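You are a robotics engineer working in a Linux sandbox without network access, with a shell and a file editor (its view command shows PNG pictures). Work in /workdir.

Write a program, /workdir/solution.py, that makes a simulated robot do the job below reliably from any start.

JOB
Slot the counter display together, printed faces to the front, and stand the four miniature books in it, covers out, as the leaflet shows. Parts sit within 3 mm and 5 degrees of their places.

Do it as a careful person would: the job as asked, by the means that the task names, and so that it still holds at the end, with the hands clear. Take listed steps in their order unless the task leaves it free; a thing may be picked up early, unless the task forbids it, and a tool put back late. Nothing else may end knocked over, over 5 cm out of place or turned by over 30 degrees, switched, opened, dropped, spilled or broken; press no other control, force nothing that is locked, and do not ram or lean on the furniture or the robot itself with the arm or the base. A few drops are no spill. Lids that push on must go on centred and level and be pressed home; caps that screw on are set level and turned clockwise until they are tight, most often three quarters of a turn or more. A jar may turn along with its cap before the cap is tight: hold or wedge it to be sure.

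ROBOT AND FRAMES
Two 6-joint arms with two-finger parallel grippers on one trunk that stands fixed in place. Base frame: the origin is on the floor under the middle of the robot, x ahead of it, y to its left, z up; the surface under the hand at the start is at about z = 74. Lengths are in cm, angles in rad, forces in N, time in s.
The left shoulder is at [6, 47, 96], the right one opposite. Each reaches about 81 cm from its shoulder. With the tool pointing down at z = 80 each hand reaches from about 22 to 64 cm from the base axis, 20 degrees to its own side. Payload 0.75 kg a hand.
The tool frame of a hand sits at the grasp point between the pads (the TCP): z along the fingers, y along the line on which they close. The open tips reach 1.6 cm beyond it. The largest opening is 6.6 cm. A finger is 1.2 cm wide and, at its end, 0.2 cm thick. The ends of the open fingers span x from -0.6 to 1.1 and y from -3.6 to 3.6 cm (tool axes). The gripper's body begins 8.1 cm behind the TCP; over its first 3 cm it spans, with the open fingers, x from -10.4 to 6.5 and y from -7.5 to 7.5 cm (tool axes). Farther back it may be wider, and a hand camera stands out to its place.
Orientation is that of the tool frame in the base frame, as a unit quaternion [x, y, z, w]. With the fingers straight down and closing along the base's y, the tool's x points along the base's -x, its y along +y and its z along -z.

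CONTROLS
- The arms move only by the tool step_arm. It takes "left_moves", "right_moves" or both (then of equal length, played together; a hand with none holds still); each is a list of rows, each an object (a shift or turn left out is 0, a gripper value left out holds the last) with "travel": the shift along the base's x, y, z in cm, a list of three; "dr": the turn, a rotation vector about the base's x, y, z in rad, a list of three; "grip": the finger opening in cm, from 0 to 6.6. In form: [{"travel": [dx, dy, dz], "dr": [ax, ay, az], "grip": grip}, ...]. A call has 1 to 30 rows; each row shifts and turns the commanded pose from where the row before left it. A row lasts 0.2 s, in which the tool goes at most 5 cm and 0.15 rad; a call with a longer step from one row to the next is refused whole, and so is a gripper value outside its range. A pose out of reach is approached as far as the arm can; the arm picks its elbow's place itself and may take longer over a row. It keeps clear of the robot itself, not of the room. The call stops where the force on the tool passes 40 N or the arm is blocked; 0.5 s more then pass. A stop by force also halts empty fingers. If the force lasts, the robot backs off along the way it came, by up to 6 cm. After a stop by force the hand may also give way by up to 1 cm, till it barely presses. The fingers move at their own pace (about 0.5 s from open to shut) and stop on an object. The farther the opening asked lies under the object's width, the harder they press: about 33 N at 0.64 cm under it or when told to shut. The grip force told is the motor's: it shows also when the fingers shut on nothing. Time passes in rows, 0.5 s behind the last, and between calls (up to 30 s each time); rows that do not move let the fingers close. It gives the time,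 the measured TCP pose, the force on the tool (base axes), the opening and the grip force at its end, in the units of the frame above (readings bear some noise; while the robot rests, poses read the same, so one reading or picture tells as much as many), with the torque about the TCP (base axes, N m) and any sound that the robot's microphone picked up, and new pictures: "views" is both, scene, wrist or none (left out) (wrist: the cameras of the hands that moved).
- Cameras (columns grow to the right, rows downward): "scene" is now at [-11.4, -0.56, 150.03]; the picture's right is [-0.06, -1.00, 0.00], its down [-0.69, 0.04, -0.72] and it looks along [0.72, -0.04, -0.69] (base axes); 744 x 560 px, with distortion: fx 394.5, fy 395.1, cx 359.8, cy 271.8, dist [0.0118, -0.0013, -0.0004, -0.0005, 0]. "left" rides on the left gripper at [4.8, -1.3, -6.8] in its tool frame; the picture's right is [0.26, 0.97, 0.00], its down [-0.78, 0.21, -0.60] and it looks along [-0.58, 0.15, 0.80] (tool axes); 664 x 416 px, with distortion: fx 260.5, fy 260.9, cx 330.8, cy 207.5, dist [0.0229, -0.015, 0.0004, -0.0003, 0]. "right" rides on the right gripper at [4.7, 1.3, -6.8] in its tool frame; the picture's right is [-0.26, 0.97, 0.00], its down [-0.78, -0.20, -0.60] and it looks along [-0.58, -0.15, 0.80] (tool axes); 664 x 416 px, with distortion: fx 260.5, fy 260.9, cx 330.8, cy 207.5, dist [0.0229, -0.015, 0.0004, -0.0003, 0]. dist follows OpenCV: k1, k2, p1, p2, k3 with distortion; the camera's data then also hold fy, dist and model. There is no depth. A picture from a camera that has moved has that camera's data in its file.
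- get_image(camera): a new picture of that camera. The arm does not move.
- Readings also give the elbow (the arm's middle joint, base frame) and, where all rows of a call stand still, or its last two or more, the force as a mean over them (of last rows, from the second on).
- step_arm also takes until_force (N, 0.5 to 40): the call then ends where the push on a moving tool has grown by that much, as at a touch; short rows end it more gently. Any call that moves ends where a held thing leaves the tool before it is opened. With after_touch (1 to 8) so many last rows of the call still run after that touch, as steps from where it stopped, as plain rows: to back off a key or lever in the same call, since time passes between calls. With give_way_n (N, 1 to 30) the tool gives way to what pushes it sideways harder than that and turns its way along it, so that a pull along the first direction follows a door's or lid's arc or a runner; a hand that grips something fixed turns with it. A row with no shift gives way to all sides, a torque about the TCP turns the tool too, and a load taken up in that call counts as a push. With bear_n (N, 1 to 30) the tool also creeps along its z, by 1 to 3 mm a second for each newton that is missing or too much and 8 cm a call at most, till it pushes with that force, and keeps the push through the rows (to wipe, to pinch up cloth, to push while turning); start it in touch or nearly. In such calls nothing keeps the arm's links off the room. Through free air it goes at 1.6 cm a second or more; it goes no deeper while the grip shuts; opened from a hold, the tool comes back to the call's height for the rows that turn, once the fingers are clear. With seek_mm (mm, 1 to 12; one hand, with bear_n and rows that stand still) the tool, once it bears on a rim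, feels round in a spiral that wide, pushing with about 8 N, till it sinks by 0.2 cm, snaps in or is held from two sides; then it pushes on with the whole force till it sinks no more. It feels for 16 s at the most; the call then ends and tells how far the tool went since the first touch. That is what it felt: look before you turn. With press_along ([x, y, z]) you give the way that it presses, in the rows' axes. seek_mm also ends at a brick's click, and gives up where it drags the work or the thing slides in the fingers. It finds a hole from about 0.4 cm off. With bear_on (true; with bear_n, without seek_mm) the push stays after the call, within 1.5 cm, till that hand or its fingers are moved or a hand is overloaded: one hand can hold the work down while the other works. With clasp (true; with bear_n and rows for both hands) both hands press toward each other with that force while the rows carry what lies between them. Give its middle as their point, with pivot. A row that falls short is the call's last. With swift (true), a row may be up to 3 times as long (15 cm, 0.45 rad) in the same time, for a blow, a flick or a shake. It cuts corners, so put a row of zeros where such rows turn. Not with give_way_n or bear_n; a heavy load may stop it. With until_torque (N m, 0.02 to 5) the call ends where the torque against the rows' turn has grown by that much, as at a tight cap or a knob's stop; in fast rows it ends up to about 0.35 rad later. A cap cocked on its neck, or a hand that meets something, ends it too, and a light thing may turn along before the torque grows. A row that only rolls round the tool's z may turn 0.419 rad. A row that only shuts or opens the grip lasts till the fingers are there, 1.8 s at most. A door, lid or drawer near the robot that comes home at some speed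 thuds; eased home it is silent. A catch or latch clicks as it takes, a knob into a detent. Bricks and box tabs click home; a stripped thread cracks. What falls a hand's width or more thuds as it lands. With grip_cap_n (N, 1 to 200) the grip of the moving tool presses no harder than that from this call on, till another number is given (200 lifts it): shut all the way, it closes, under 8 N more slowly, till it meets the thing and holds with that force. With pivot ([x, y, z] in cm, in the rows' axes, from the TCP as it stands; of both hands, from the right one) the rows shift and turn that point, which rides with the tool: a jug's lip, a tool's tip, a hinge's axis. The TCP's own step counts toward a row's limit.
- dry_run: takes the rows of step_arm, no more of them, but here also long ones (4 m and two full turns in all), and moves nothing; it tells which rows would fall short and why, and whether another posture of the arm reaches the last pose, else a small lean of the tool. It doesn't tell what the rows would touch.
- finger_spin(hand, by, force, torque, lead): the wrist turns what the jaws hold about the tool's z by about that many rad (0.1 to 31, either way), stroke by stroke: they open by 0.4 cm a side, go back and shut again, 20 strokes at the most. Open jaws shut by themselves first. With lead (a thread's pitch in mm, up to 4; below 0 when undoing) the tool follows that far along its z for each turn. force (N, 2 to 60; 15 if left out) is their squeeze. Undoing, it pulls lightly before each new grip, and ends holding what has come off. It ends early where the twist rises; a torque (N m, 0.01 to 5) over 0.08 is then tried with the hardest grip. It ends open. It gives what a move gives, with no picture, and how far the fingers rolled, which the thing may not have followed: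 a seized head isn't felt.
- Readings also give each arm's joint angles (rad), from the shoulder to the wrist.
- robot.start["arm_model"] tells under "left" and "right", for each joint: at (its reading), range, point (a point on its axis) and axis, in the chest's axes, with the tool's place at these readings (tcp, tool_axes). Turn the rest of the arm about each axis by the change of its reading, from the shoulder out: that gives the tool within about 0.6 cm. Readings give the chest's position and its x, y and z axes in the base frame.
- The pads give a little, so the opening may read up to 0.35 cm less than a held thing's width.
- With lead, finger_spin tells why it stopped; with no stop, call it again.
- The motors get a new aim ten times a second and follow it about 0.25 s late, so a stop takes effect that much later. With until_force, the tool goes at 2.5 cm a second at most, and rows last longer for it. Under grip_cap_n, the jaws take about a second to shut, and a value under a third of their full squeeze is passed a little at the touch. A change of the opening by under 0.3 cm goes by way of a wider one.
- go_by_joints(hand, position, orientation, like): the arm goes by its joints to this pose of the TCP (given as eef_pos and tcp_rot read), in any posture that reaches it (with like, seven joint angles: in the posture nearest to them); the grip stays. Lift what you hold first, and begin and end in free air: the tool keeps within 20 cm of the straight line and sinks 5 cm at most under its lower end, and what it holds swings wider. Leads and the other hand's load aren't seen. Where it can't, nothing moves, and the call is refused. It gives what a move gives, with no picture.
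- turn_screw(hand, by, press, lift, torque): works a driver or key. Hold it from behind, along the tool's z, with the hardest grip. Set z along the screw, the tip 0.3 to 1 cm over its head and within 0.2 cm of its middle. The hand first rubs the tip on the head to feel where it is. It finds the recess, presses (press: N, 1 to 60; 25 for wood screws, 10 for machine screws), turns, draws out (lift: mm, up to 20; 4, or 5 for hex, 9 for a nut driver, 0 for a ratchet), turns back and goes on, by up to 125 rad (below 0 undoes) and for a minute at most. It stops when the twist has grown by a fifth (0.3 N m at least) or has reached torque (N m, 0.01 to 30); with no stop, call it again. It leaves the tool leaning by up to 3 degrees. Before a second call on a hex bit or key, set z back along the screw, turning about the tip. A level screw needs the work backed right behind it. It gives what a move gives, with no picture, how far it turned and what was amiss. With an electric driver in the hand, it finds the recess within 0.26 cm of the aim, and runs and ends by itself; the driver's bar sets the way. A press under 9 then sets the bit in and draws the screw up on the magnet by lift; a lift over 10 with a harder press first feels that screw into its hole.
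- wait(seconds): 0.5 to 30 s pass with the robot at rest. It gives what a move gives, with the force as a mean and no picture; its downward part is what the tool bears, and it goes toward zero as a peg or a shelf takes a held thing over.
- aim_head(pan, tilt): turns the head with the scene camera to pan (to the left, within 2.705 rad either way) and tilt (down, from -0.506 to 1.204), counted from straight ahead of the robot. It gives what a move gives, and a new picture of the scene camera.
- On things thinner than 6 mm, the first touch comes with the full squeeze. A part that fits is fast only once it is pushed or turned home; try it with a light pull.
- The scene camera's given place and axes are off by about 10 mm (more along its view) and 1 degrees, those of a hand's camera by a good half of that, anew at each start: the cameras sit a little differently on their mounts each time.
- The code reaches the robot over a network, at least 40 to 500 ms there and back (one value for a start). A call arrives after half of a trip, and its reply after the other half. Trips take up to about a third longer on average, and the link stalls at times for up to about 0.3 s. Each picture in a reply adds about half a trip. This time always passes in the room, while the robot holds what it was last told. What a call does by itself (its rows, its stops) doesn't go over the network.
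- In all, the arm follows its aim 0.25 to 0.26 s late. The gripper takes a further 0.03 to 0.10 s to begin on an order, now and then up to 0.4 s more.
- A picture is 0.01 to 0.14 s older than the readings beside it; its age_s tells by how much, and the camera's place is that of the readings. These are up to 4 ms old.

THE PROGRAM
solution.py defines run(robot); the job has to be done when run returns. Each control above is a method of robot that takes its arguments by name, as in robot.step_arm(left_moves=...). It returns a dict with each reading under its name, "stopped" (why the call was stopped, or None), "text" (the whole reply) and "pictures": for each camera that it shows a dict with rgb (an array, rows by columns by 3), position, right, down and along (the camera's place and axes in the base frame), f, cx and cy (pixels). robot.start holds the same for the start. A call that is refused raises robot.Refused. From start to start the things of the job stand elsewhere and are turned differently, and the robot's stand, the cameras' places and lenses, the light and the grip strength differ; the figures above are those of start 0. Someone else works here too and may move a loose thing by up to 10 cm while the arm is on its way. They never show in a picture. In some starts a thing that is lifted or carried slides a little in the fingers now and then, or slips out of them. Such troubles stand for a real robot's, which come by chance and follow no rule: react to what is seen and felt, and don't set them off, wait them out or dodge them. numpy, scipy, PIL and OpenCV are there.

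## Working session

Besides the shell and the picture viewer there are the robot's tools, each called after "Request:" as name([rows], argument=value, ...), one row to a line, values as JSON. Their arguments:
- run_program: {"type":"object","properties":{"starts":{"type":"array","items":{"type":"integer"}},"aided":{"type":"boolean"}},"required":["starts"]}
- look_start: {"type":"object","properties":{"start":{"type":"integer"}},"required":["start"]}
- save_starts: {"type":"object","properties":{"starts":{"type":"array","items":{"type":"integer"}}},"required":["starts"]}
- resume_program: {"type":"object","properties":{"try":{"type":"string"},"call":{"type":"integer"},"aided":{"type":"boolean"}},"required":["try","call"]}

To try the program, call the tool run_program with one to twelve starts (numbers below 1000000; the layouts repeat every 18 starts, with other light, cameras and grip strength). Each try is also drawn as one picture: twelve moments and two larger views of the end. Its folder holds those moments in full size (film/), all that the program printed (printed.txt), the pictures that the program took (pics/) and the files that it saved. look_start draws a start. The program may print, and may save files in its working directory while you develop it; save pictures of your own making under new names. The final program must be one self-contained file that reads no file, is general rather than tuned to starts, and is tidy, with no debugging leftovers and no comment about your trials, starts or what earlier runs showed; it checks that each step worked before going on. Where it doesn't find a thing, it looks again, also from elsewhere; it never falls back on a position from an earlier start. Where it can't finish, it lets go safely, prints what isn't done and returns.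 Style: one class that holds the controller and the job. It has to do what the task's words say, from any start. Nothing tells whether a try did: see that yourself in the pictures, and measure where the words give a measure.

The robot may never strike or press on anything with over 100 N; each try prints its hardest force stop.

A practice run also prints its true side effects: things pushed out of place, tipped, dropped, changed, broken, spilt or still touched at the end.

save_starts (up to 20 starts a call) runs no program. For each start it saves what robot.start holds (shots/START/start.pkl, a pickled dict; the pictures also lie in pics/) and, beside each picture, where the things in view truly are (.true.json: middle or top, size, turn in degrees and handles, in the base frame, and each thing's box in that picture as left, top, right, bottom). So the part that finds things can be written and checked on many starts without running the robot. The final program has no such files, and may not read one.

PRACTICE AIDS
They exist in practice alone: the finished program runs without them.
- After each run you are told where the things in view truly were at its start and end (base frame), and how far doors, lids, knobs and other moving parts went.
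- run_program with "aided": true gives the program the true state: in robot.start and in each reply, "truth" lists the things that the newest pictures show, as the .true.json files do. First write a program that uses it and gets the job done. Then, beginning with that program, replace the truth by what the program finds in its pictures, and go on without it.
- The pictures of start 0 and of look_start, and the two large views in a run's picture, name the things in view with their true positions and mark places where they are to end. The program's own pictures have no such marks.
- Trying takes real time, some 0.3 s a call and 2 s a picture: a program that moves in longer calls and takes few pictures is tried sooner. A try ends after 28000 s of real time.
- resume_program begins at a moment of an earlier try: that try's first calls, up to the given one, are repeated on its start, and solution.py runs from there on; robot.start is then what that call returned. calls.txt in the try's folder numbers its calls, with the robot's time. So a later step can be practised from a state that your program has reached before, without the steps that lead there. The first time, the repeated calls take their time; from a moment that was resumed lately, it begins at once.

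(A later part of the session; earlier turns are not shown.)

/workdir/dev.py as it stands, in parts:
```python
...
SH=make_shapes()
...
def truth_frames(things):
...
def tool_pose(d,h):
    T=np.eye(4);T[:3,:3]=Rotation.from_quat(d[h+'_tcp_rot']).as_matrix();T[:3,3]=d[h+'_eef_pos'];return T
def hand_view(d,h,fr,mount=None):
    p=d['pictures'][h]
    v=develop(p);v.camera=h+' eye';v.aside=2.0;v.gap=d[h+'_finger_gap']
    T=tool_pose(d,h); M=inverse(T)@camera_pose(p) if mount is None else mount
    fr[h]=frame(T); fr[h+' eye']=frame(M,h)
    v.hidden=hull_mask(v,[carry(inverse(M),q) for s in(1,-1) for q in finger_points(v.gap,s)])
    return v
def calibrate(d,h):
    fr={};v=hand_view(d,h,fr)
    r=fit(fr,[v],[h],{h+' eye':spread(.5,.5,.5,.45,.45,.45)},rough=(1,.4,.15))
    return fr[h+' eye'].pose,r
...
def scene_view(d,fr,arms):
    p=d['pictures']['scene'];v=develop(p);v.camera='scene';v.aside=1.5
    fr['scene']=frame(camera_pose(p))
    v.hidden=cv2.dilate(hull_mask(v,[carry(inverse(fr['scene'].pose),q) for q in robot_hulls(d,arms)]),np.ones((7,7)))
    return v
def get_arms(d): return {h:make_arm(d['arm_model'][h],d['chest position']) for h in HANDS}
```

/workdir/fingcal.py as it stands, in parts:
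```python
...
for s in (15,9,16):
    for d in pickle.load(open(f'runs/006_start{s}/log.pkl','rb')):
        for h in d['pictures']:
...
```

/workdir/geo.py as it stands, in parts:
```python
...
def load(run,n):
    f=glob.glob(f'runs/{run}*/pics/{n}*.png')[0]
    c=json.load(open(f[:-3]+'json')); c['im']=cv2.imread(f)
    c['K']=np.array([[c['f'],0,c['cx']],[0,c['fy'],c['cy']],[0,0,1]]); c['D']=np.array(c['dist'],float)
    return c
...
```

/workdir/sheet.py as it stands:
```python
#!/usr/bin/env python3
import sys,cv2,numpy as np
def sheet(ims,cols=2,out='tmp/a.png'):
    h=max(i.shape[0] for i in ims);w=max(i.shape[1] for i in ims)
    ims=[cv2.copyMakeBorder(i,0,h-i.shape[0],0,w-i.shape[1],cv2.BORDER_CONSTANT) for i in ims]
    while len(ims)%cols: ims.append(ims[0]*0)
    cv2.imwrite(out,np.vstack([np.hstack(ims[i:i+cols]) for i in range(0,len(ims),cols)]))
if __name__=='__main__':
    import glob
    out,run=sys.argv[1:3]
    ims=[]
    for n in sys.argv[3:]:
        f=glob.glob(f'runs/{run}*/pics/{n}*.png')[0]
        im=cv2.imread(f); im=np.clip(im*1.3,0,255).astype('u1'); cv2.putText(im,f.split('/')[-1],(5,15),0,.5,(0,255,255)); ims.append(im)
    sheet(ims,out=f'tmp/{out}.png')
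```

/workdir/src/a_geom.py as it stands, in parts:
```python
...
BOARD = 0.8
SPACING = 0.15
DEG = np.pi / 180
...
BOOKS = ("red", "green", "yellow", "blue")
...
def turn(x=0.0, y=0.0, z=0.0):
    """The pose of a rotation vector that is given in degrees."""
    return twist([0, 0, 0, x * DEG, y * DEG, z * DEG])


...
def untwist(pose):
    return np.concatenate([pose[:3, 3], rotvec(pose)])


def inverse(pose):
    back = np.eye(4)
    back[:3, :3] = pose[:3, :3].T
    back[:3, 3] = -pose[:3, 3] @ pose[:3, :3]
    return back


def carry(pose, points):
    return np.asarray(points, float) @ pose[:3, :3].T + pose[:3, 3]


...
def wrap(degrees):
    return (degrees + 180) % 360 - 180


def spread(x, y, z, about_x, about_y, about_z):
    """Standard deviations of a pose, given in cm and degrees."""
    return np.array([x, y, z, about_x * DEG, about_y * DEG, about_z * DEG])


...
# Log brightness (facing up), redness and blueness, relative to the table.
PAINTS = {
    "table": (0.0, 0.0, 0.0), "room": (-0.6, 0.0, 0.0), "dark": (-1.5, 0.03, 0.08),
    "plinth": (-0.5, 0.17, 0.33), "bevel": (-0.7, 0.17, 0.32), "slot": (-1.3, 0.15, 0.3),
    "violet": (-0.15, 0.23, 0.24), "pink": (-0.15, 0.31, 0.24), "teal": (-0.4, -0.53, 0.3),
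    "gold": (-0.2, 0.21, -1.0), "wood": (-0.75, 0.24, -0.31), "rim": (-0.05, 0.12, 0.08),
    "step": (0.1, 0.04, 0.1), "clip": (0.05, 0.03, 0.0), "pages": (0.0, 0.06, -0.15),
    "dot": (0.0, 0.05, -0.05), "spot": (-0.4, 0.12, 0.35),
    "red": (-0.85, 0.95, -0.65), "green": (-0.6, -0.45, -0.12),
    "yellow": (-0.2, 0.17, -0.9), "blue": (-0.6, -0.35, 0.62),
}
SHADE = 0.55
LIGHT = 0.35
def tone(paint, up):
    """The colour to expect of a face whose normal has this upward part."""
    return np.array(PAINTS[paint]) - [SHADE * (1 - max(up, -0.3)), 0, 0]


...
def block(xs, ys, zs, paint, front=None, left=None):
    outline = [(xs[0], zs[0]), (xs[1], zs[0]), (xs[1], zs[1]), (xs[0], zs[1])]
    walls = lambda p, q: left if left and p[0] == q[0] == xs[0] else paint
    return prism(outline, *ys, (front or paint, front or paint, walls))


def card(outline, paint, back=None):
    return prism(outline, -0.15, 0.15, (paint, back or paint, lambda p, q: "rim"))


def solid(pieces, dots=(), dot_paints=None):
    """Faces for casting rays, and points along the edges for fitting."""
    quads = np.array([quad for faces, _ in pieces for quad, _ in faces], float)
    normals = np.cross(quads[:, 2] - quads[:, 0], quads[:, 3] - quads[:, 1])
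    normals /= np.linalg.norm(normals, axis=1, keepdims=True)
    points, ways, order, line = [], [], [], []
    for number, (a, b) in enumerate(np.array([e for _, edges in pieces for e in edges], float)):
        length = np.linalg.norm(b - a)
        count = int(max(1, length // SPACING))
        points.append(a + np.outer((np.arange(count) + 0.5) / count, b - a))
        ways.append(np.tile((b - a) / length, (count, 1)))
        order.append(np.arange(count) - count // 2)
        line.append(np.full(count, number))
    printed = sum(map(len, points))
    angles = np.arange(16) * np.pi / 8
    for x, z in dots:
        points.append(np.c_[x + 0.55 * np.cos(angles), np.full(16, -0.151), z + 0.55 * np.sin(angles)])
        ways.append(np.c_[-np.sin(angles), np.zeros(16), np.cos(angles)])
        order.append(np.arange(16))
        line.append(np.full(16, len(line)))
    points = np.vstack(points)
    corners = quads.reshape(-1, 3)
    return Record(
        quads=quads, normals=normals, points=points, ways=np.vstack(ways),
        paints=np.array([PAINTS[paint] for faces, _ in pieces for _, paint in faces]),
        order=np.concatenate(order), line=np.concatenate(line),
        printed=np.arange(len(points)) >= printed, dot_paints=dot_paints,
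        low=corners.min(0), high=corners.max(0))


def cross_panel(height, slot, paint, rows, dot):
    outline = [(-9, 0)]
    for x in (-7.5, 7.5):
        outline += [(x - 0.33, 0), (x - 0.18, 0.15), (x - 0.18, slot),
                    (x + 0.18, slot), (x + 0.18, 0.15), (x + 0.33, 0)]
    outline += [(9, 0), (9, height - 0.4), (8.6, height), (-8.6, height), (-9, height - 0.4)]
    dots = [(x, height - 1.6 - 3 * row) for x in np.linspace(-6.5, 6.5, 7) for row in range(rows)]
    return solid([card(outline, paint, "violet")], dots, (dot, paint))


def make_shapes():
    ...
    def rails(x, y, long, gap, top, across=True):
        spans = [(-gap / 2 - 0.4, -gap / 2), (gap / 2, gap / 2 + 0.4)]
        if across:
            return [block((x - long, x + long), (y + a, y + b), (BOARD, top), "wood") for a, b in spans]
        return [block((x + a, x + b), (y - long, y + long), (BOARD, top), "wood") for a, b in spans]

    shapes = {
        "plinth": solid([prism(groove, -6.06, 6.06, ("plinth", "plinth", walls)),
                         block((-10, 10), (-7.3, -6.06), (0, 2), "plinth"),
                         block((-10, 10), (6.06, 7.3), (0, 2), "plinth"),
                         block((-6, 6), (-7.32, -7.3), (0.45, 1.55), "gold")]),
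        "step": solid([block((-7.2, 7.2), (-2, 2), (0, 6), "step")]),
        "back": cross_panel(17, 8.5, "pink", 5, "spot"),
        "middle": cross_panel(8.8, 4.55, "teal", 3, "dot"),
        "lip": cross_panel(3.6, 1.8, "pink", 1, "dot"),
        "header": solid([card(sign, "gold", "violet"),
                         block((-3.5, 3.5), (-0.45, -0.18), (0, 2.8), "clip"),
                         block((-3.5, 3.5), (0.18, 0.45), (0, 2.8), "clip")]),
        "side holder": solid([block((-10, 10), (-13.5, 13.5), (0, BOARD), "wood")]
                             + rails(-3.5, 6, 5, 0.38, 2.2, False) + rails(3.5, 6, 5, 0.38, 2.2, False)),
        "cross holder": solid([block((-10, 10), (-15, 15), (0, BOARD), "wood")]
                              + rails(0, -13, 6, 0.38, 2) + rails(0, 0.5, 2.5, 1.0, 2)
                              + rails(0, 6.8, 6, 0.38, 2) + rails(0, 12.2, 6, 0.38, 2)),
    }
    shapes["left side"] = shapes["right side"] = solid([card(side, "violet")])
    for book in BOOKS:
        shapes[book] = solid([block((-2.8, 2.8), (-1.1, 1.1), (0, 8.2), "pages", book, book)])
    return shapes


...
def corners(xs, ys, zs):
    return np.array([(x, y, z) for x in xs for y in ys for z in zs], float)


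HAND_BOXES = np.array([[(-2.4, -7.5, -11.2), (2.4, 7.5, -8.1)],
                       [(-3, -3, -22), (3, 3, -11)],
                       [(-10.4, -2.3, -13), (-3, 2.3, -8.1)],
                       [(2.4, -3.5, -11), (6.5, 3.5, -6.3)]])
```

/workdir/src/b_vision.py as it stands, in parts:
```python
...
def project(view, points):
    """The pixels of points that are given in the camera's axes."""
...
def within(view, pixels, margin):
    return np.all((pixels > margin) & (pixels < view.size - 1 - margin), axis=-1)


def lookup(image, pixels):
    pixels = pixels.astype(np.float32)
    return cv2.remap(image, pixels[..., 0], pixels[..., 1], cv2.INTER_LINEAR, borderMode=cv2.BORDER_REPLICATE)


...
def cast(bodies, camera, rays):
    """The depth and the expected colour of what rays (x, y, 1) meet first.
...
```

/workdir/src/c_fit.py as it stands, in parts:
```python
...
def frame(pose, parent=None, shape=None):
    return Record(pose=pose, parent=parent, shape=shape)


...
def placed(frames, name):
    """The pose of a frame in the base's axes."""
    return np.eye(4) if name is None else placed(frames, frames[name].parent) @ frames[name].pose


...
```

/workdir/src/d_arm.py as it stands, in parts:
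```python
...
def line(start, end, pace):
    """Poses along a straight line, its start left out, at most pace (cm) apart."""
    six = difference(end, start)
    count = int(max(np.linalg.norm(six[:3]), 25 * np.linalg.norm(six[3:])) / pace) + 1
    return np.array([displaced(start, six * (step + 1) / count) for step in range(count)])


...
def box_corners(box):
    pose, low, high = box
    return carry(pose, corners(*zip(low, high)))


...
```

View /workdir/tmp/a.png

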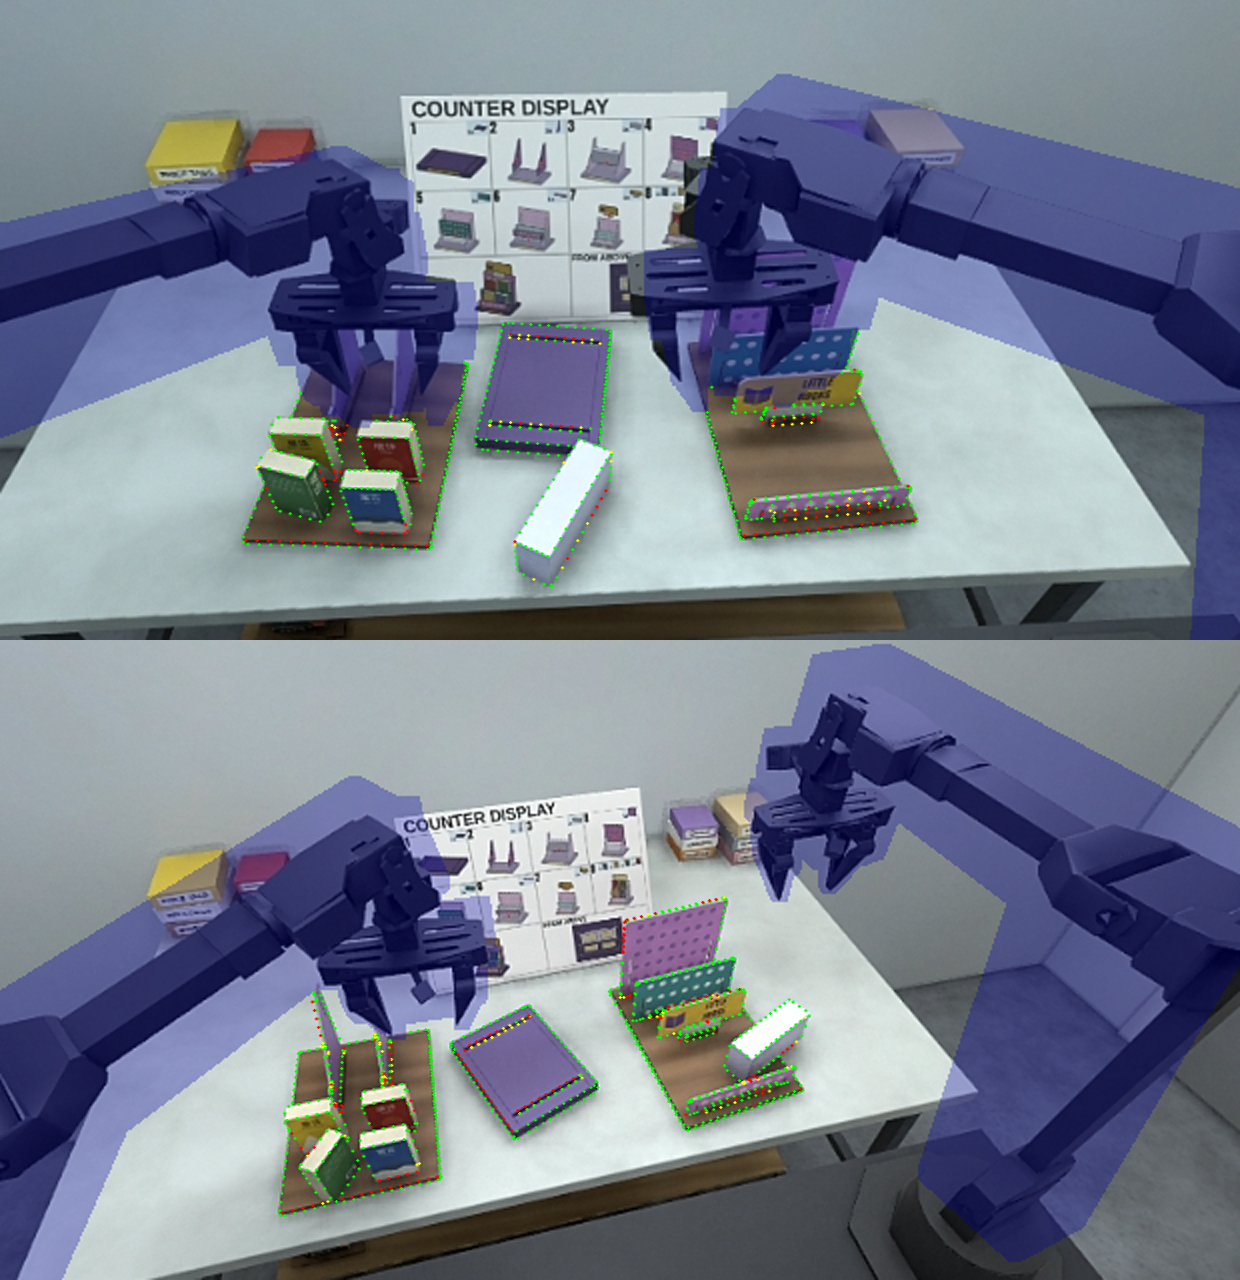

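```bash
cd /workdir && cat > t11.py <<'EOF'
from dev import *
import dev
keys=list(PAINTS); P0=np.array([PAINTS[k] for k in keys])
S={}
saved=dict(PAINTS)
def gather(v,fr,cam,kind):
    ys,xs=np.mgrid[2:v.size[1]-2:2,2:v.size[0]-2:2]; px=np.c_[xs.ravel(),ys.ravel()].astype(float)
    K=np.array([[v.focal[0],0,v.centre[0]],[0,v.focal[1],v.centre[1]],[0,0,1]])
    rays=np.c_[cv2.undistortPoints(px[:,None],K,v.dist)[:,0],np.ones(len(px))]
    B=[(f.shape,inverse(cam)@placed(fr,n)) for n,f in fr.items() if f.shape]
    dep,col=cast(B,cam,rays)
    key=np.round(col@[1,37.1,911.3],3).reshape(xs.shape).astype(np.float32)
    pure=(cv2.dilate(key,np.ones((3,3)))==cv2.erode(key,np.ones((3,3)))).ravel()&(v.hidden[ys,xs].ravel()==0)
    act=v.colours[ys,xs].reshape(-1,3)
    for i,k in enumerate(keys):
        m=pure&(np.abs(col[:,1:]-P0[i,1:]).max(1)<1e-6)
        for up in(0,1):
            mm=m&(np.abs(col[:,0]-(P0[i,0]-SHADE*(1-up)))<.05)
            if mm.sum()>4: S.setdefault((k,up),[]).append((np.median(act[mm],0),np.percentile(act[mm],84,0)-np.percentile(act[mm],16,0),kind))
for s in range(18):
    d=pickle.load(open(f'shots/{s}/start.pkl','rb'));arms=get_arms(d)
    th=json.load(open(f'shots/{s}/pics/000_scene.true.json'))['things']
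    fr=truth_frames(th);W=list(fr)
    v=scene_view(d,fr,arms); r=fit(fr,[v],W,{'scene':spread(1,1,1.5,1,1,1)}); gather(v,fr,fr['scene'].pose,0)
    for h in HANDS:
        M,_=calibrate(d,h);v=hand_view(d,h,fr,M); r=fit(fr,[v],W,{h:spread(.5,.5,.5,2,2,2)}); gather(v,fr,placed(fr,h+' eye'),1)
for k in sorted(S):
    a=np.array([x[0] for x in S[k]]);w=np.array([x[1] for x in S[k]])
    print(k,len(a),'model',tone(k[0],k[1]),'median',np.median(a,0),'sd',a.std(0),'within',np.median(w,0)/2)
EOF
python3 t11.py | sed 's/  */ /g'
```

```text
('blue', 0) 36 model [-1.15 -0.35 0.62] median [-1.05 -0.25 0.5 ] sd [0.11 0.08 0.1 ] within [0.23 0.12 0.23]
('clip', 0) 13 model [-0.5 0.03 0. ] median [-0.63 0.06 -0.04] sd [0.11 0.01 0.02] within [0.09 0.01 0.01]
('gold', 0) 41 model [-0.75 0.21 -1. ] median [-0.71 0.22 -0.89] sd [0.12 0.01 0.22] within [0.18 0.02 0.35]
('green', 0) 32 model [-1.15 -0.45 -0.12] median [-1. -0.35 -0.16] sd [0.16 0.07 0.05] within [0.21 0.12 0.06]
('pages', 0) 30 model [-0.55 0.06 -0.15] median [-0.41 0.08 -0.19] sd [0.13 0.01 0.02] within [0.12 0.01 0.01]
('pages', 1) 37 model [ 0. 0.06 -0.15] median [ 0.13 0.06 -0.13] sd [0.1 0. 0.02] within [0.03 0. 0. ]
('pink', 0) 42 model [-0.7 0.31 0.24] median [-0.45 0.37 0.17] sd [0.13 0.04 0.05] within [0.08 0.03 0.02]
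('plinth', 0) 23 model [-1.05 0.17 0.33] median [-1.24 0.14 0.29] sd [0.09 0.02 0.02] within [0.05 0.02 0.02]
('plinth', 1) 54 model [-0.5 0.17 0.33] median [-0.49 0.16 0.31] sd [0.1 0.01 0.03] within [0.03 0.01 0.01]
('red', 0) 43 model [-1.4 0.95 -0.65] median [-1.36 0.91 -0.65] sd [0.15 0.1 0.08] within [0.15 0.14 0.11]
('room', 1) 54 model [-0.6 0. 0. ] median [-0.3 0. 0.02] sd [0.2 0.01 0.02] within [0.43 0.03 0.03]
('step', 0) 46 model [-0.45 0.04 0.1 ] median [-0.37 0.05 0.1 ] sd [0.18 0.03 0.02] within [0.11 0.01 0.01]
('step', 1) 43 model [0.1 0.04 0.1 ] median [0.23 0.03 0.09] sd [0.1 0. 0.02] within [0.01 0. 0. ]
('table', 0) 54 model [-0.55 0. 0. ] median [-0.3 0. 0.02] sd [0.2 0.01 0.02] within [0.43 0.03 0.03]
('table', 1) 54 model [0. 0. 0.] median [-0.02 -0. 0. ] sd [0.1 0. 0.02] within [0.34 0.01 0.01]
('teal', 0) 35 model [-0.95 -0.53 0.3 ] median [-0.86 -0.54 0.28] sd [0.11 0.04 0.04] within [0.21 0.19 0.12]
('violet', 0) 34 model [-0.7 0.23 0.24] median [-0.66 0.25 0.22] sd [0.16 0.02 0.09] within [0.17 0.04 0.03]
('wood', 0) 16 model [-1.3 0.24 -0.31] median [-1.51 0.26 -0.39] sd [0.13 0.02 0.04] within [0.08 0.02 0.03]
('wood', 1) 54 model [-0.75 0.24 -0.31] median [-0.74 0.25 -0.34] sd [0.14 0.01 0.02] within [0.21 0.02 0.03]
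('yellow', 0) 31 model [-0.75 0.17 -0.9 ] median [-0.8 0.18 -1.14] sd [0.13 0.03 0.25] within [0.16 0.04 0.38]
```

```bash
cd /workdir && cat > t12.py <<'EOF'
from dev import *
ims=[]
for s in (15,9,16):
  L=pickle.load(open(f'runs/006_start{s}/log.pkl','rb'))
  st=pickle.load(open(f'shots/{s}/start.pkl','rb'));th=json.load(open(f'shots/{s}/pics/000_scene.true.json'))['things']
  M={h:calibrate(st,h)[0] for h in HANDS}
  for i,d in enumerate(L):
    for h in d['pictures']:
        o=HANDS[h=='left']; fr={}; v=hand_view(d,h,fr,M[h]); C=inverse(placed(fr,h+' eye'))@tool_pose(d,o)
        p=carry(C,[[0,0,-10]]); px=project(v,p)
        if p[0,2]>5 and p[0,2]<45 and within(v,px,25)[0] and v.hidden[int(px[0,1]),int(px[0,0])]==0:
            im=np.clip(v.rgb[...,::-1]*2.0,0,255).astype('u1')
            for b in HAND_BOXES:
                c=project(v,box_corners((C,*b)))
                for a in range(8):
                    for k in(1,2,4):
                        if not a&k: cv2.line(im,tuple(c[a].astype(int)),tuple(c[a|k].astype(int)),(0,255,0),1)
            cv2.putText(im,f'{s} {i}',(5,15),0,.5,(0,0,255));ims.append(im);print(s,i,h,inverse(C)[:3,3])
sheet(ims[::max(1,len(ims)//6)][:6],2)
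EOF
python3 t12.py
```

```text
15 8 right [  2.25 -18.45   5.99]
15 23 left [ 0.66 22.67  4.46]
15 24 left [-6.63 15.73  6.56]
15 36 left [ 0.62 22.64  6.83]
15 37 left [-6.54 15.79 10.19]
15 40 left [-22.52   0.57   6.84]
15 52 left [ 0.72 22.54  5.61]
15 53 left [-6.51 15.66  9.16]
15 65 left [ 1.5  23.93  8.87]
9 8 right [  1.92 -18.78   5.72]
9 23 left [ 0.12 22.67  4.6 ]
9 24 left [-6.98 15.68  6.83]
9 36 left [ 0.36 22.68  7.04]
9 37 left [-6.73 15.68 10.04]
9 40 left [-22.63   0.08   7.08]
9 52 left [ 0.04 22.64  6.11]
9 53 left [-7.1  15.59  9.59]
9 65 left [ 0.44 22.31 10.63]
16 8 right [  2.26 -18.46   5.39]
16 9 right [  1.89 -17.44  10.63]
16 23 left [-0.07 23.5   5.26]
16 24 left [-7.35 16.43  7.43]
16 36 left [ 0.   23.48  6.44]
16 37 left [-7.22 16.56  9.87]
16 40 left [-23.31   0.2    7.1 ]
16 52 left [ 0.2  23.07  6.92]
16 53 left [-7.08 16.41 10.39]
16 65 left [ 2.22 26.68  9.96]
16 66 left [-6.09 21.2  15.35]
```

View /workdir/tmp/a.png

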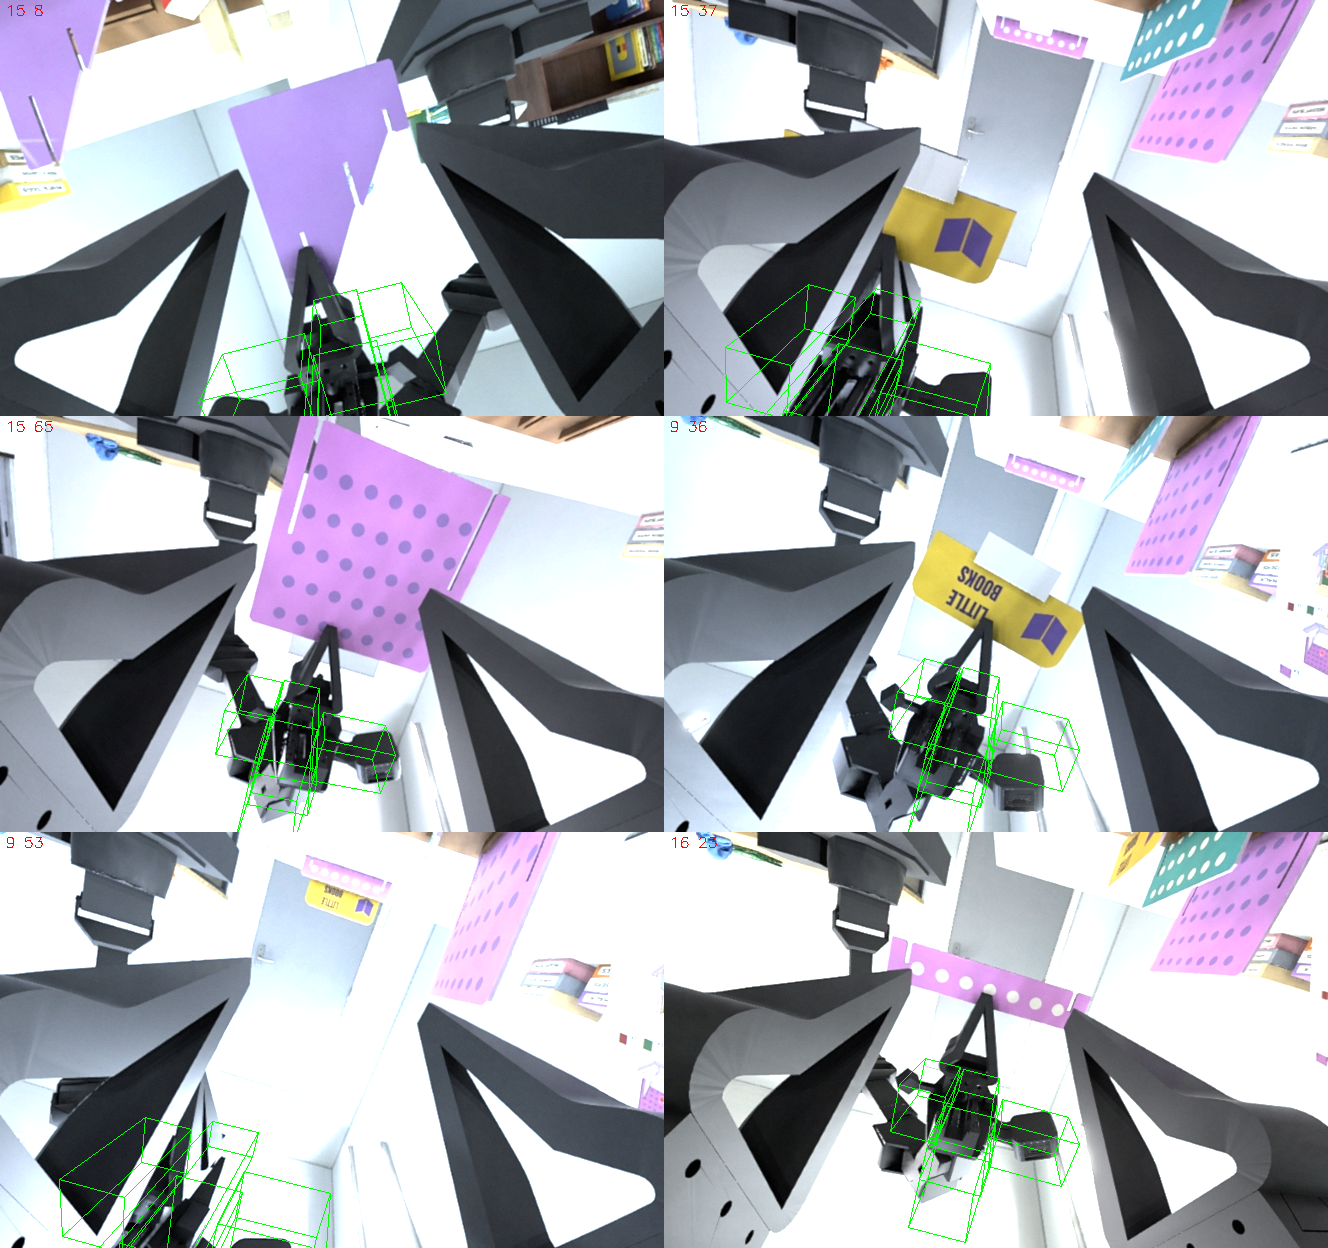

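```bash
cd /workdir && python3 - <<'EOF'
s=open('/workdir/src/a_geom.py').read()
a=s.index('HAND_BOXES')
s=s[:a]+'''HAND_BOXES = np.array([[(-2.4, -7.5, -11.2), (2.4, 7.5, -8.1)],
                       [(-3, -3.5, -22), (3, 3.5, -11)],
                       [(-10.6, -2.3, -15.5), (-3, 2.3, -9.8)],
                       [(2.4, -2.5, -9.0), (6.5, 2.5, -6.5)]])
'''
a=s.index('PAINTS = {');b=s.index('SHADE = ')
s=s[:a]+'''PAINTS = {
    "table": (0.0, 0.0, 0.0), "room": (-0.6, 0.0, 0.0),
    "plinth": (-0.57, 0.16, 0.31), "bevel": (-0.75, 0.16, 0.31), "slot": (-1.3, 0.15, 0.3),
    "violet": (-0.12, 0.25, 0.22), "pink": (0.05, 0.37, 0.17), "teal": (-0.33, -0.54, 0.28),
    "gold": (-0.17, 0.22, -0.95), "wood": (-0.78, 0.25, -0.35), "rim": (0.05, 0.12, 0.08),
    "step": (0.2, 0.04, 0.1), "clip": (-0.05, 0.06, -0.04), "pages": (0.13, 0.07, -0.16),
    "dot": (0.1, 0.05, -0.05), "spot": (-0.25, 0.15, 0.3),
    "red": (-0.82, 0.92, -0.65), "green": (-0.5, -0.38, -0.15),
    "yellow": (-0.25, 0.18, -1.1), "blue": (-0.55, -0.29, 0.55),
}
'''+s[b:]
a=s.index('def solid(');b=s.index('def cross_panel(')
s=s[:a]+'''def solid(pieces, boxes=None, dots=(), dot_paints=None, marks=None):
    """Faces for casting rays, points along the edges for fitting, boxes to keep clear of.

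    marks are spots, their normal and two paints: they show the first paint,
    and the spots that lie opposite show the second."""
    quads = np.array([quad for faces, _ in pieces for quad, _ in faces], float)
    normals = np.cross(quads[:, 2] - quads[:, 0], quads[:, 3] - quads[:, 1])
    areas = np.linalg.norm(normals, axis=1) / 2
    points, ways, order, line = [], [], [], []
    for number, (a, b) in enumerate(np.array([e for _, edges in pieces for e in edges], float)):
        length = np.linalg.norm(b - a)
        count = int(max(1, length // SPACING))
        points.append(a + np.outer((np.arange(count) + 0.5) / count, b - a))
        ways.append(np.tile((b - a) / length, (count, 1)))
        order.append(np.arange(count) - count // 2)
        line.append(np.full(count, number))
    printed = sum(map(len, points))
    angles = np.arange(16) * np.pi / 8
    for x, z in dots:
        points.append(np.c_[x + 0.55 * np.cos(angles), np.full(16, -0.151), z + 0.55 * np.sin(angles)])
        ways.append(np.c_[-np.sin(angles), np.zeros(16), np.cos(angles)])
        order.append(np.arange(16))
        line.append(np.full(16, len(line)))
    points, order = np.vstack(points), np.concatenate(order)
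    printed = np.arange(len(points)) >= printed
    low, high = quads.min((0, 1)), quads.max((0, 1))
    return Record(
        quads=quads, normals=normals / (2 * areas[:, None]), areas=areas,
        paints=np.array([PAINTS[paint] for faces, _ in pieces for _, paint in faces]),
        points=points, ways=np.vstack(ways), order=order, line=np.concatenate(line),
        printed=printed, dot_paints=dot_paints, marks=marks, low=low, high=high,
        boxes=np.array(boxes or [(low, high)], float), rim=points[(order % 8 == 0) & ~printed])


'''+s[b:]
s=s.replace('return solid([card(outline, paint, "violet")], dots, (dot, paint))','return solid([card(outline, paint, "violet")], dots=dots, dot_paints=(dot, paint))')
s=s.replace('''block((-6, 6), (-7.32, -7.3), (0.45, 1.55), "gold")]),''','''block((-6, 6), (-7.32, -7.3), (0.45, 1.55), "gold")],
                        marks=(corners(np.linspace(-5, 5, 11), [-7.33], [0.85, 1.15]), (0, -1, 0), "gold", "plinth")),''')
s=s.replace('''+ rails(-3.5, 6, 5, 0.38, 2.2, False) + rails(3.5, 6, 5, 0.38, 2.2, False)),''','''+ rails(-3.5, 6, 5, 0.38, 2.2, False) + rails(3.5, 6, 5, 0.38, 2.2, False),
                             [((-10, -13.5, 0), (10, 13.5, BOARD)), ((-4.2, 1, 0), (4.2, 11, 2.2))]),''')
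s=s.replace('''+ rails(0, 6.8, 6, 0.38, 2) + rails(0, 12.2, 6, 0.38, 2)),''','''+ rails(0, 6.8, 6, 0.38, 2) + rails(0, 12.2, 6, 0.38, 2),
                              [((-10, -15, 0), (10, 15, BOARD)), ((-6, -13.7, 0), (6, -12.3, 2)), ((-6, -0.5, 0), (6, 13, 2))]),''')
s=s.replace('''    shapes["left side"] = shapes["right side"] = solid([card(side, "violet")])''','''    stairs = [((x, -0.15, 0), (6, 0.15, z)) for x, z in
              ((-6, 5), (-4.2, 6.4), (-3.2, 7.9), (-2.2, 9.4), (-0.45, 10.9), (0.5, 12.4), (1.5, 13.9), (2.5, 15.4))]
    shapes["left side"] = shapes["right side"] = solid([card(side, "violet")], stairs)''')
s=s.replace('''        shapes[book] = solid([block((-2.8, 2.8), (-1.1, 1.1), (0, 8.2), "pages", book, book)])''','''        spine = corners([-2.81], [-0.5, 0, 0.5], np.linspace(1, 7.2, 8))
        shapes[book] = solid([block((-2.8, 2.8), (-1.1, 1.1), (0, 8.2), "pages", book, book)],
                             marks=(spine, (-1, 0, 0), book, "pages"))''')
open('/workdir/src/a_geom.py','w').write(s)
EOF
cat > src/e_search.py <<'EOF'


# ---------------------------------------------------------------- searching

def likeness(colours, want):
    """From 0 to 1, how well colours go with an expected one."""
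    slack = 0.035 + 0.22 * np.hypot(want[..., 1:2], want[..., 2:])
    apart = (((colours - want)[..., 1:] / slack) ** 2).sum(-1) + ((colours - want)[..., 0] / 0.45) ** 2
    return np.exp(-0.5 * apart)


def skin(shape, count):
    """Points spread over a shape's faces, with the number of each one's face."""
    random = np.random.default_rng(0)
    face = np.searchsorted(np.cumsum(shape.areas), (np.arange(count) + 0.5) / count * shape.areas.sum())
    u, v = random.uniform(0.04, 0.96, (2, count, 1))
    a, b, c, d = shape.quads[face].transpose(1, 0, 2)
    points = (a + u * (b - a)) * (1 - v) + (d + u * (c - d)) * v
    return points, face


def colour_match(view, camera, shape, poses):
    """From -1 to 1, how well the picture shows a shape's colours at these poses."""
    points, face = skin(shape, 160)
    seen = (inverse(camera) @ poses).astype(np.float32)
    spots = points.astype(np.float32) @ seen[:, :3, :3].transpose(0, 2, 1) + seen[:, None, :3, 3]
    normals = shape.normals[face].astype(np.float32) @ seen[:, :3, :3].transpose(0, 2, 1)
    weight = np.maximum(-(spots * normals).sum(2), 0)
    pixels = project(view, spots)
    want = shape.paints[face] + np.zeros((len(poses), 1, 1))
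    want[..., 0] -= SHADE * (1 - np.maximum(normals @ camera[2, :3], -0.3))
    colours = lookup(view.colours, pixels)
    alike = likeness(colours, want)
    bare = np.exp(-0.5 * (colours[..., 1:] ** 2).sum(2) / 0.035 ** 2)
    match = alike - (1 - alike) * (0.25 + 0.75 * bare)
    shown = within(view, pixels, 1) & (lookup(view.hidden, pixels) == 0)
    return (match * shown * weight).sum(1) / (weight.sum(1) + 1e-6)


def search(view, camera, shape, stances, xs, ys, height):
    """The best few places for a shape, as matches and poses.

    Each of the stances is tried all over the ranges of x and y, raised by what
    the function height gives for the ground there."""
    pitch = min(1.5, np.sort(shape.high - shape.low)[1] / 6)
    spots = corners(np.arange(*xs, pitch), np.arange(*ys, pitch), [0])
    spots[:, 2] = height(spots)

    def matches(spots, stances):
        poses = np.repeat(stances[None], len(spots), 0)
        poses[..., :3, 3] += spots[:, None]
        poses = poses.reshape(-1, 4, 4)
        return poses, np.concatenate([colour_match(view, camera, shape, poses[first:first + 2000])
                                      for first in range(0, len(poses), 2000)])

    roughly = matches(spots, stances[::max(1, len(stances) // 3)])[1].reshape(len(spots), -1).max(1)
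    poses, match = matches(spots[np.argsort(-roughly)[:150]], stances)
    best = []
    for number in np.argsort(-match)[:300]:
        box = carry(poses[number], corners(*zip(shape.low, shape.high)))
        if all(np.linalg.norm(box[:, None] - other, axis=2).min(1).max() > 2 * pitch for _, _, other in best):
            best.append((match[number], poses[number], box))
            if len(best) == 4:
                break
    return [entry[:2] for entry in best]


def facing_vote(frames, view, name):
    """Above zero where a thing's marks show it as it is, below where it is half a turn off."""
    camera = placed(frames, view.camera)
    bodies = {key: (part.shape, inverse(camera) @ placed(frames, key)) for key, part in frames.items() if part.shape}
    spots, normal, *paints = frames[name].shape.marks
    vote = 0.0
    for sign, pose in ((1, bodies[name][1]), (-1, bodies[name][1] @ turn(z=180))):
        points = carry(pose, spots)
        pixels = project(view, points)
        open_by = -(pose[:3, :3] @ normal) @ points.T / (points ** 2).sum(1) * view.focal[0]
        shown = (within(view, pixels, 3) & (points[:, 2] > 2) & (open_by > 1.5)
                 & (lookup(view.hidden, pixels[:, None])[:, 0] == 0))
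        if shown.any():
            points, pixels = points[shown], pixels[shown]
            clear = cast(bodies.values(), camera, points / points[:, 2:])[0] > points[:, 2] - 0.1
            colours = lookup(view.colours, pixels[:, None])[:, 0]
            first, second = (likeness(colours, tone(paint, 0)) for paint in paints)
            vote += sign * ((first - second) * clear * np.minimum(open_by[shown] / 3, 2)).sum() / len(spots)
    return vote
EOF
cat > t13.py <<'EOF'
from dev import *
for s in range(18):
    d=pickle.load(open(f'shots/{s}/start.pkl','rb'));arms=get_arms(d)
    tr=truth_frames(json.load(open(f'shots/{s}/pics/000_scene.true.json'))['things'])
    fr={};v=scene_view(d,fr,arms);cam=fr['scene'].pose;o=[];t=time.time()
    ct=dict(tr,scene=frame(cam));fit(ct,[v],list(tr),{'scene':spread(1,1,1.5,1,1,1)});cam=fr['scene'].pose=ct['scene'].pose
    for n in('side holder','cross holder','plinth','step')+BOOKS:
        yaws=np.arange(-130,-49,5) if 'holder' in n else np.arange(0,180,10) if n not in BOOKS else np.arange(0,360,15)
        ys=(0,50) if n=='side holder' else (-60,-5) if n=='cross holder' else (-55,50)
        c=search(v,cam,SH[n],np.array([turn(z=a) for a in yaws]),(24,66),ys,lambda p:tr[n].pose[2,3])
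        e=untwist(inverse(tr[n].pose)@c[0][1]);a=wrap(2*e[5]/DEG)/2
        vote=facing_vote(ct,v,n) if SH[n].marks else 0
        o.append('%s %.2f %.1f %.0f'%(n[:3],c[0][0],np.linalg.norm(e[:2]),a)+(' v%.1f'%vote if SH[n].marks else ''))
    print(s,'%.1fs'%(time.time()-t),' | '.join(o))
EOF
python3 t13.py
```

```text
0 10.6s sid 0.15 1.4 0 | cro 0.32 12.5 2 | pli 0.68 0.1 8 v0.0 | ste 0.66 0.7 9 | red 0.59 0.2 5 v0.0 | gre 0.55 1.9 -41 v0.1 | yel 0.36 0.2 5 v0.0 | blu 0.49 0.4 5 v0.0
1 10.1s sid 0.19 1.7 -4 | cro 0.05 10.5 20 | pli 0.56 0.5 5 v0.7 | ste 0.77 0.4 0 | red 0.53 0.6 6 v0.0 | gre 0.46 0.3 -9 v0.2 | yel 0.45 0.8 -24 v0.0 | blu 0.50 0.4 -9 v0.0
2 8.3s sid 0.20 1.8 -9 | cro 0.29 12.4 10 | pli 0.52 0.2 7 v0.7 | ste 0.81 0.2 -2 | red 0.35 1.5 37 v0.0 | gre 0.41 0.5 -24 v0.0 | yel 0.39 0.5 4 v0.0 | blu 0.48 0.5 1 v0.0
3 9.9s sid 0.21 2.6 23 | cro 0.31 7.4 7 | pli 0.54 1.0 4 v0.0 | ste 0.76 0.4 -4 | red 0.47 0.5 19 v0.0 | gre 0.51 0.5 3 v0.0 | yel 0.45 0.6 -12 v0.0 | blu 0.54 0.1 3 v0.0
4 9.1s sid 0.12 1.2 15 | cro 0.12 2.7 7 | pli 0.60 0.4 7 v0.0 | ste 0.72 0.2 1 | red 0.38 0.2 10 v0.0 | gre 0.37 0.7 10 v0.0 | yel 0.25 58.3 25 v0.0 | blu 0.48 0.6 -8 v0.0
5 8.9s sid 0.40 2.7 -16 | cro 0.24 1.0 8 | pli 0.61 0.3 -2 v0.0 | ste 0.65 0.6 4 | red 0.54 0.8 -16 v0.0 | gre 0.51 0.2 3 v0.0 | yel 0.42 0.4 14 v0.0 | blu 0.49 0.7 14 v0.0
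6 9.1s sid 0.37 1.8 -20 | cro 0.31 12.3 -1 | pli 0.53 0.8 51 v0.1 | ste 0.80 0.7 1 | red 0.36 0.6 -10 v0.0 | gre 0.49 0.9 -25 v0.0 | yel 0.43 0.7 -25 v0.0 | blu 0.49 0.1 -0 v0.0
7 8.5s sid 0.35 2.8 28 | cro 0.30 5.4 30 | pli 0.53 0.9 4 v0.1 | ste 0.80 0.3 4 | red 0.58 0.4 3 v0.0 | gre 0.54 0.3 3 v0.0 | yel 0.48 0.1 3 v0.0 | blu 0.45 0.4 -12 v0.0
8 8.7s sid 0.13 2.9 27 | cro 0.05 3.0 5 | pli 0.39 0.3 7 v0.1 | ste 0.63 0.2 2 | red 0.24 2.7 27 v0.0 | gre 0.44 0.7 -3 v0.0 | yel 0.37 1.8 -48 v0.0 | blu 0.31 0.6 31 v0.2
9 8.2s sid 0.37 3.1 -10 | cro 0.11 2.9 10 | pli 0.46 0.6 22 v0.0 | ste 0.50 0.7 -5 | red 0.58 0.8 -10 v0.0 | gre 0.57 0.3 5 v0.0 | yel 0.46 0.5 5 v0.0 | blu 0.48 0.5 5 v0.0
10 8.6s sid 0.31 5.8 4 | cro 0.20 7.6 -2 | pli 0.59 0.3 -1 v0.0 | ste 0.51 0.1 1 | red 0.48 0.2 9 v0.0 | gre 0.39 2.5 48 v0.2 | yel 0.34 7.5 -79 v0.0 | blu 0.54 0.2 9 v0.0
11 8.7s sid 0.29 0.8 6 | cro -0.03 3.2 8 | pli 0.47 0.7 -3 v0.0 | ste 0.13 0.5 3 | red 0.48 0.4 11 v0.0 | gre 0.57 0.2 -4 v0.0 | yel 0.41 0.5 -4 v0.0 | blu 0.53 0.2 11 v0.0
12 8.5s sid 0.24 1.6 8 | cro 0.12 3.9 0 | pli 0.58 0.9 0 v0.0 | ste 0.65 0.5 2 | red 0.55 0.2 -2 v0.0 | gre 0.57 0.3 9 v0.0 | yel 0.45 0.7 13 v0.0 | blu 0.51 0.2 -2 v0.0
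13 8.8s sid 0.32 3.0 29 | cro 0.27 10.8 21 | pli 0.66 1.0 7 v0.0 | ste 0.78 0.1 -2 | red 0.52 0.1 9 v0.0 | gre 0.53 0.2 -6 v0.0 | yel 0.48 0.2 9 v0.0 | blu 0.45 0.1 9 v0.0
14 9.8s sid 0.22 1.3 3 | cro 0.12 3.9 3 | pli 0.69 0.4 9 v0.0 | ste 0.68 1.2 -3 | red 0.40 0.2 8 v0.0 | gre 0.46 0.4 -7 v0.0 | yel 0.37 0.4 8 v0.0 | blu 0.42 0.7 8 v0.0
15 9.3s sid 0.39 2.6 -11 | cro 0.12 11.3 14 | pli 0.54 0.1 7 v0.6 | ste 0.72 0.4 4 | red 0.60 0.4 -4 v0.6 | gre 0.59 11.8 -56 v0.0 | yel 0.59 11.3 -56 v0.0 | blu 0.59 5.9 -56 v0.0
16 10.6s sid 0.18 1.2 7 | cro 0.30 12.8 -8 | pli 0.58 0.3 3 v0.1 | ste 0.87 0.5 0 | red 0.51 0.4 17 v0.0 | gre 0.49 1.1 -28 v0.0 | yel 0.55 0.6 -10 v0.0 | blu 0.49 0.2 2 v0.0
17 10.3s sid 0.37 1.7 -16 | cro 0.19 5.3 30 | pli 0.43 0.5 2 v0.1 | ste 0.68 0.4 3 | red 0.43 1.0 -36 v0.0 | gre 0.44 0.5 9 v0.0 | yel 0.43 1.0 -36 v0.0 | blu 0.47 0.4 9 v0.0
```

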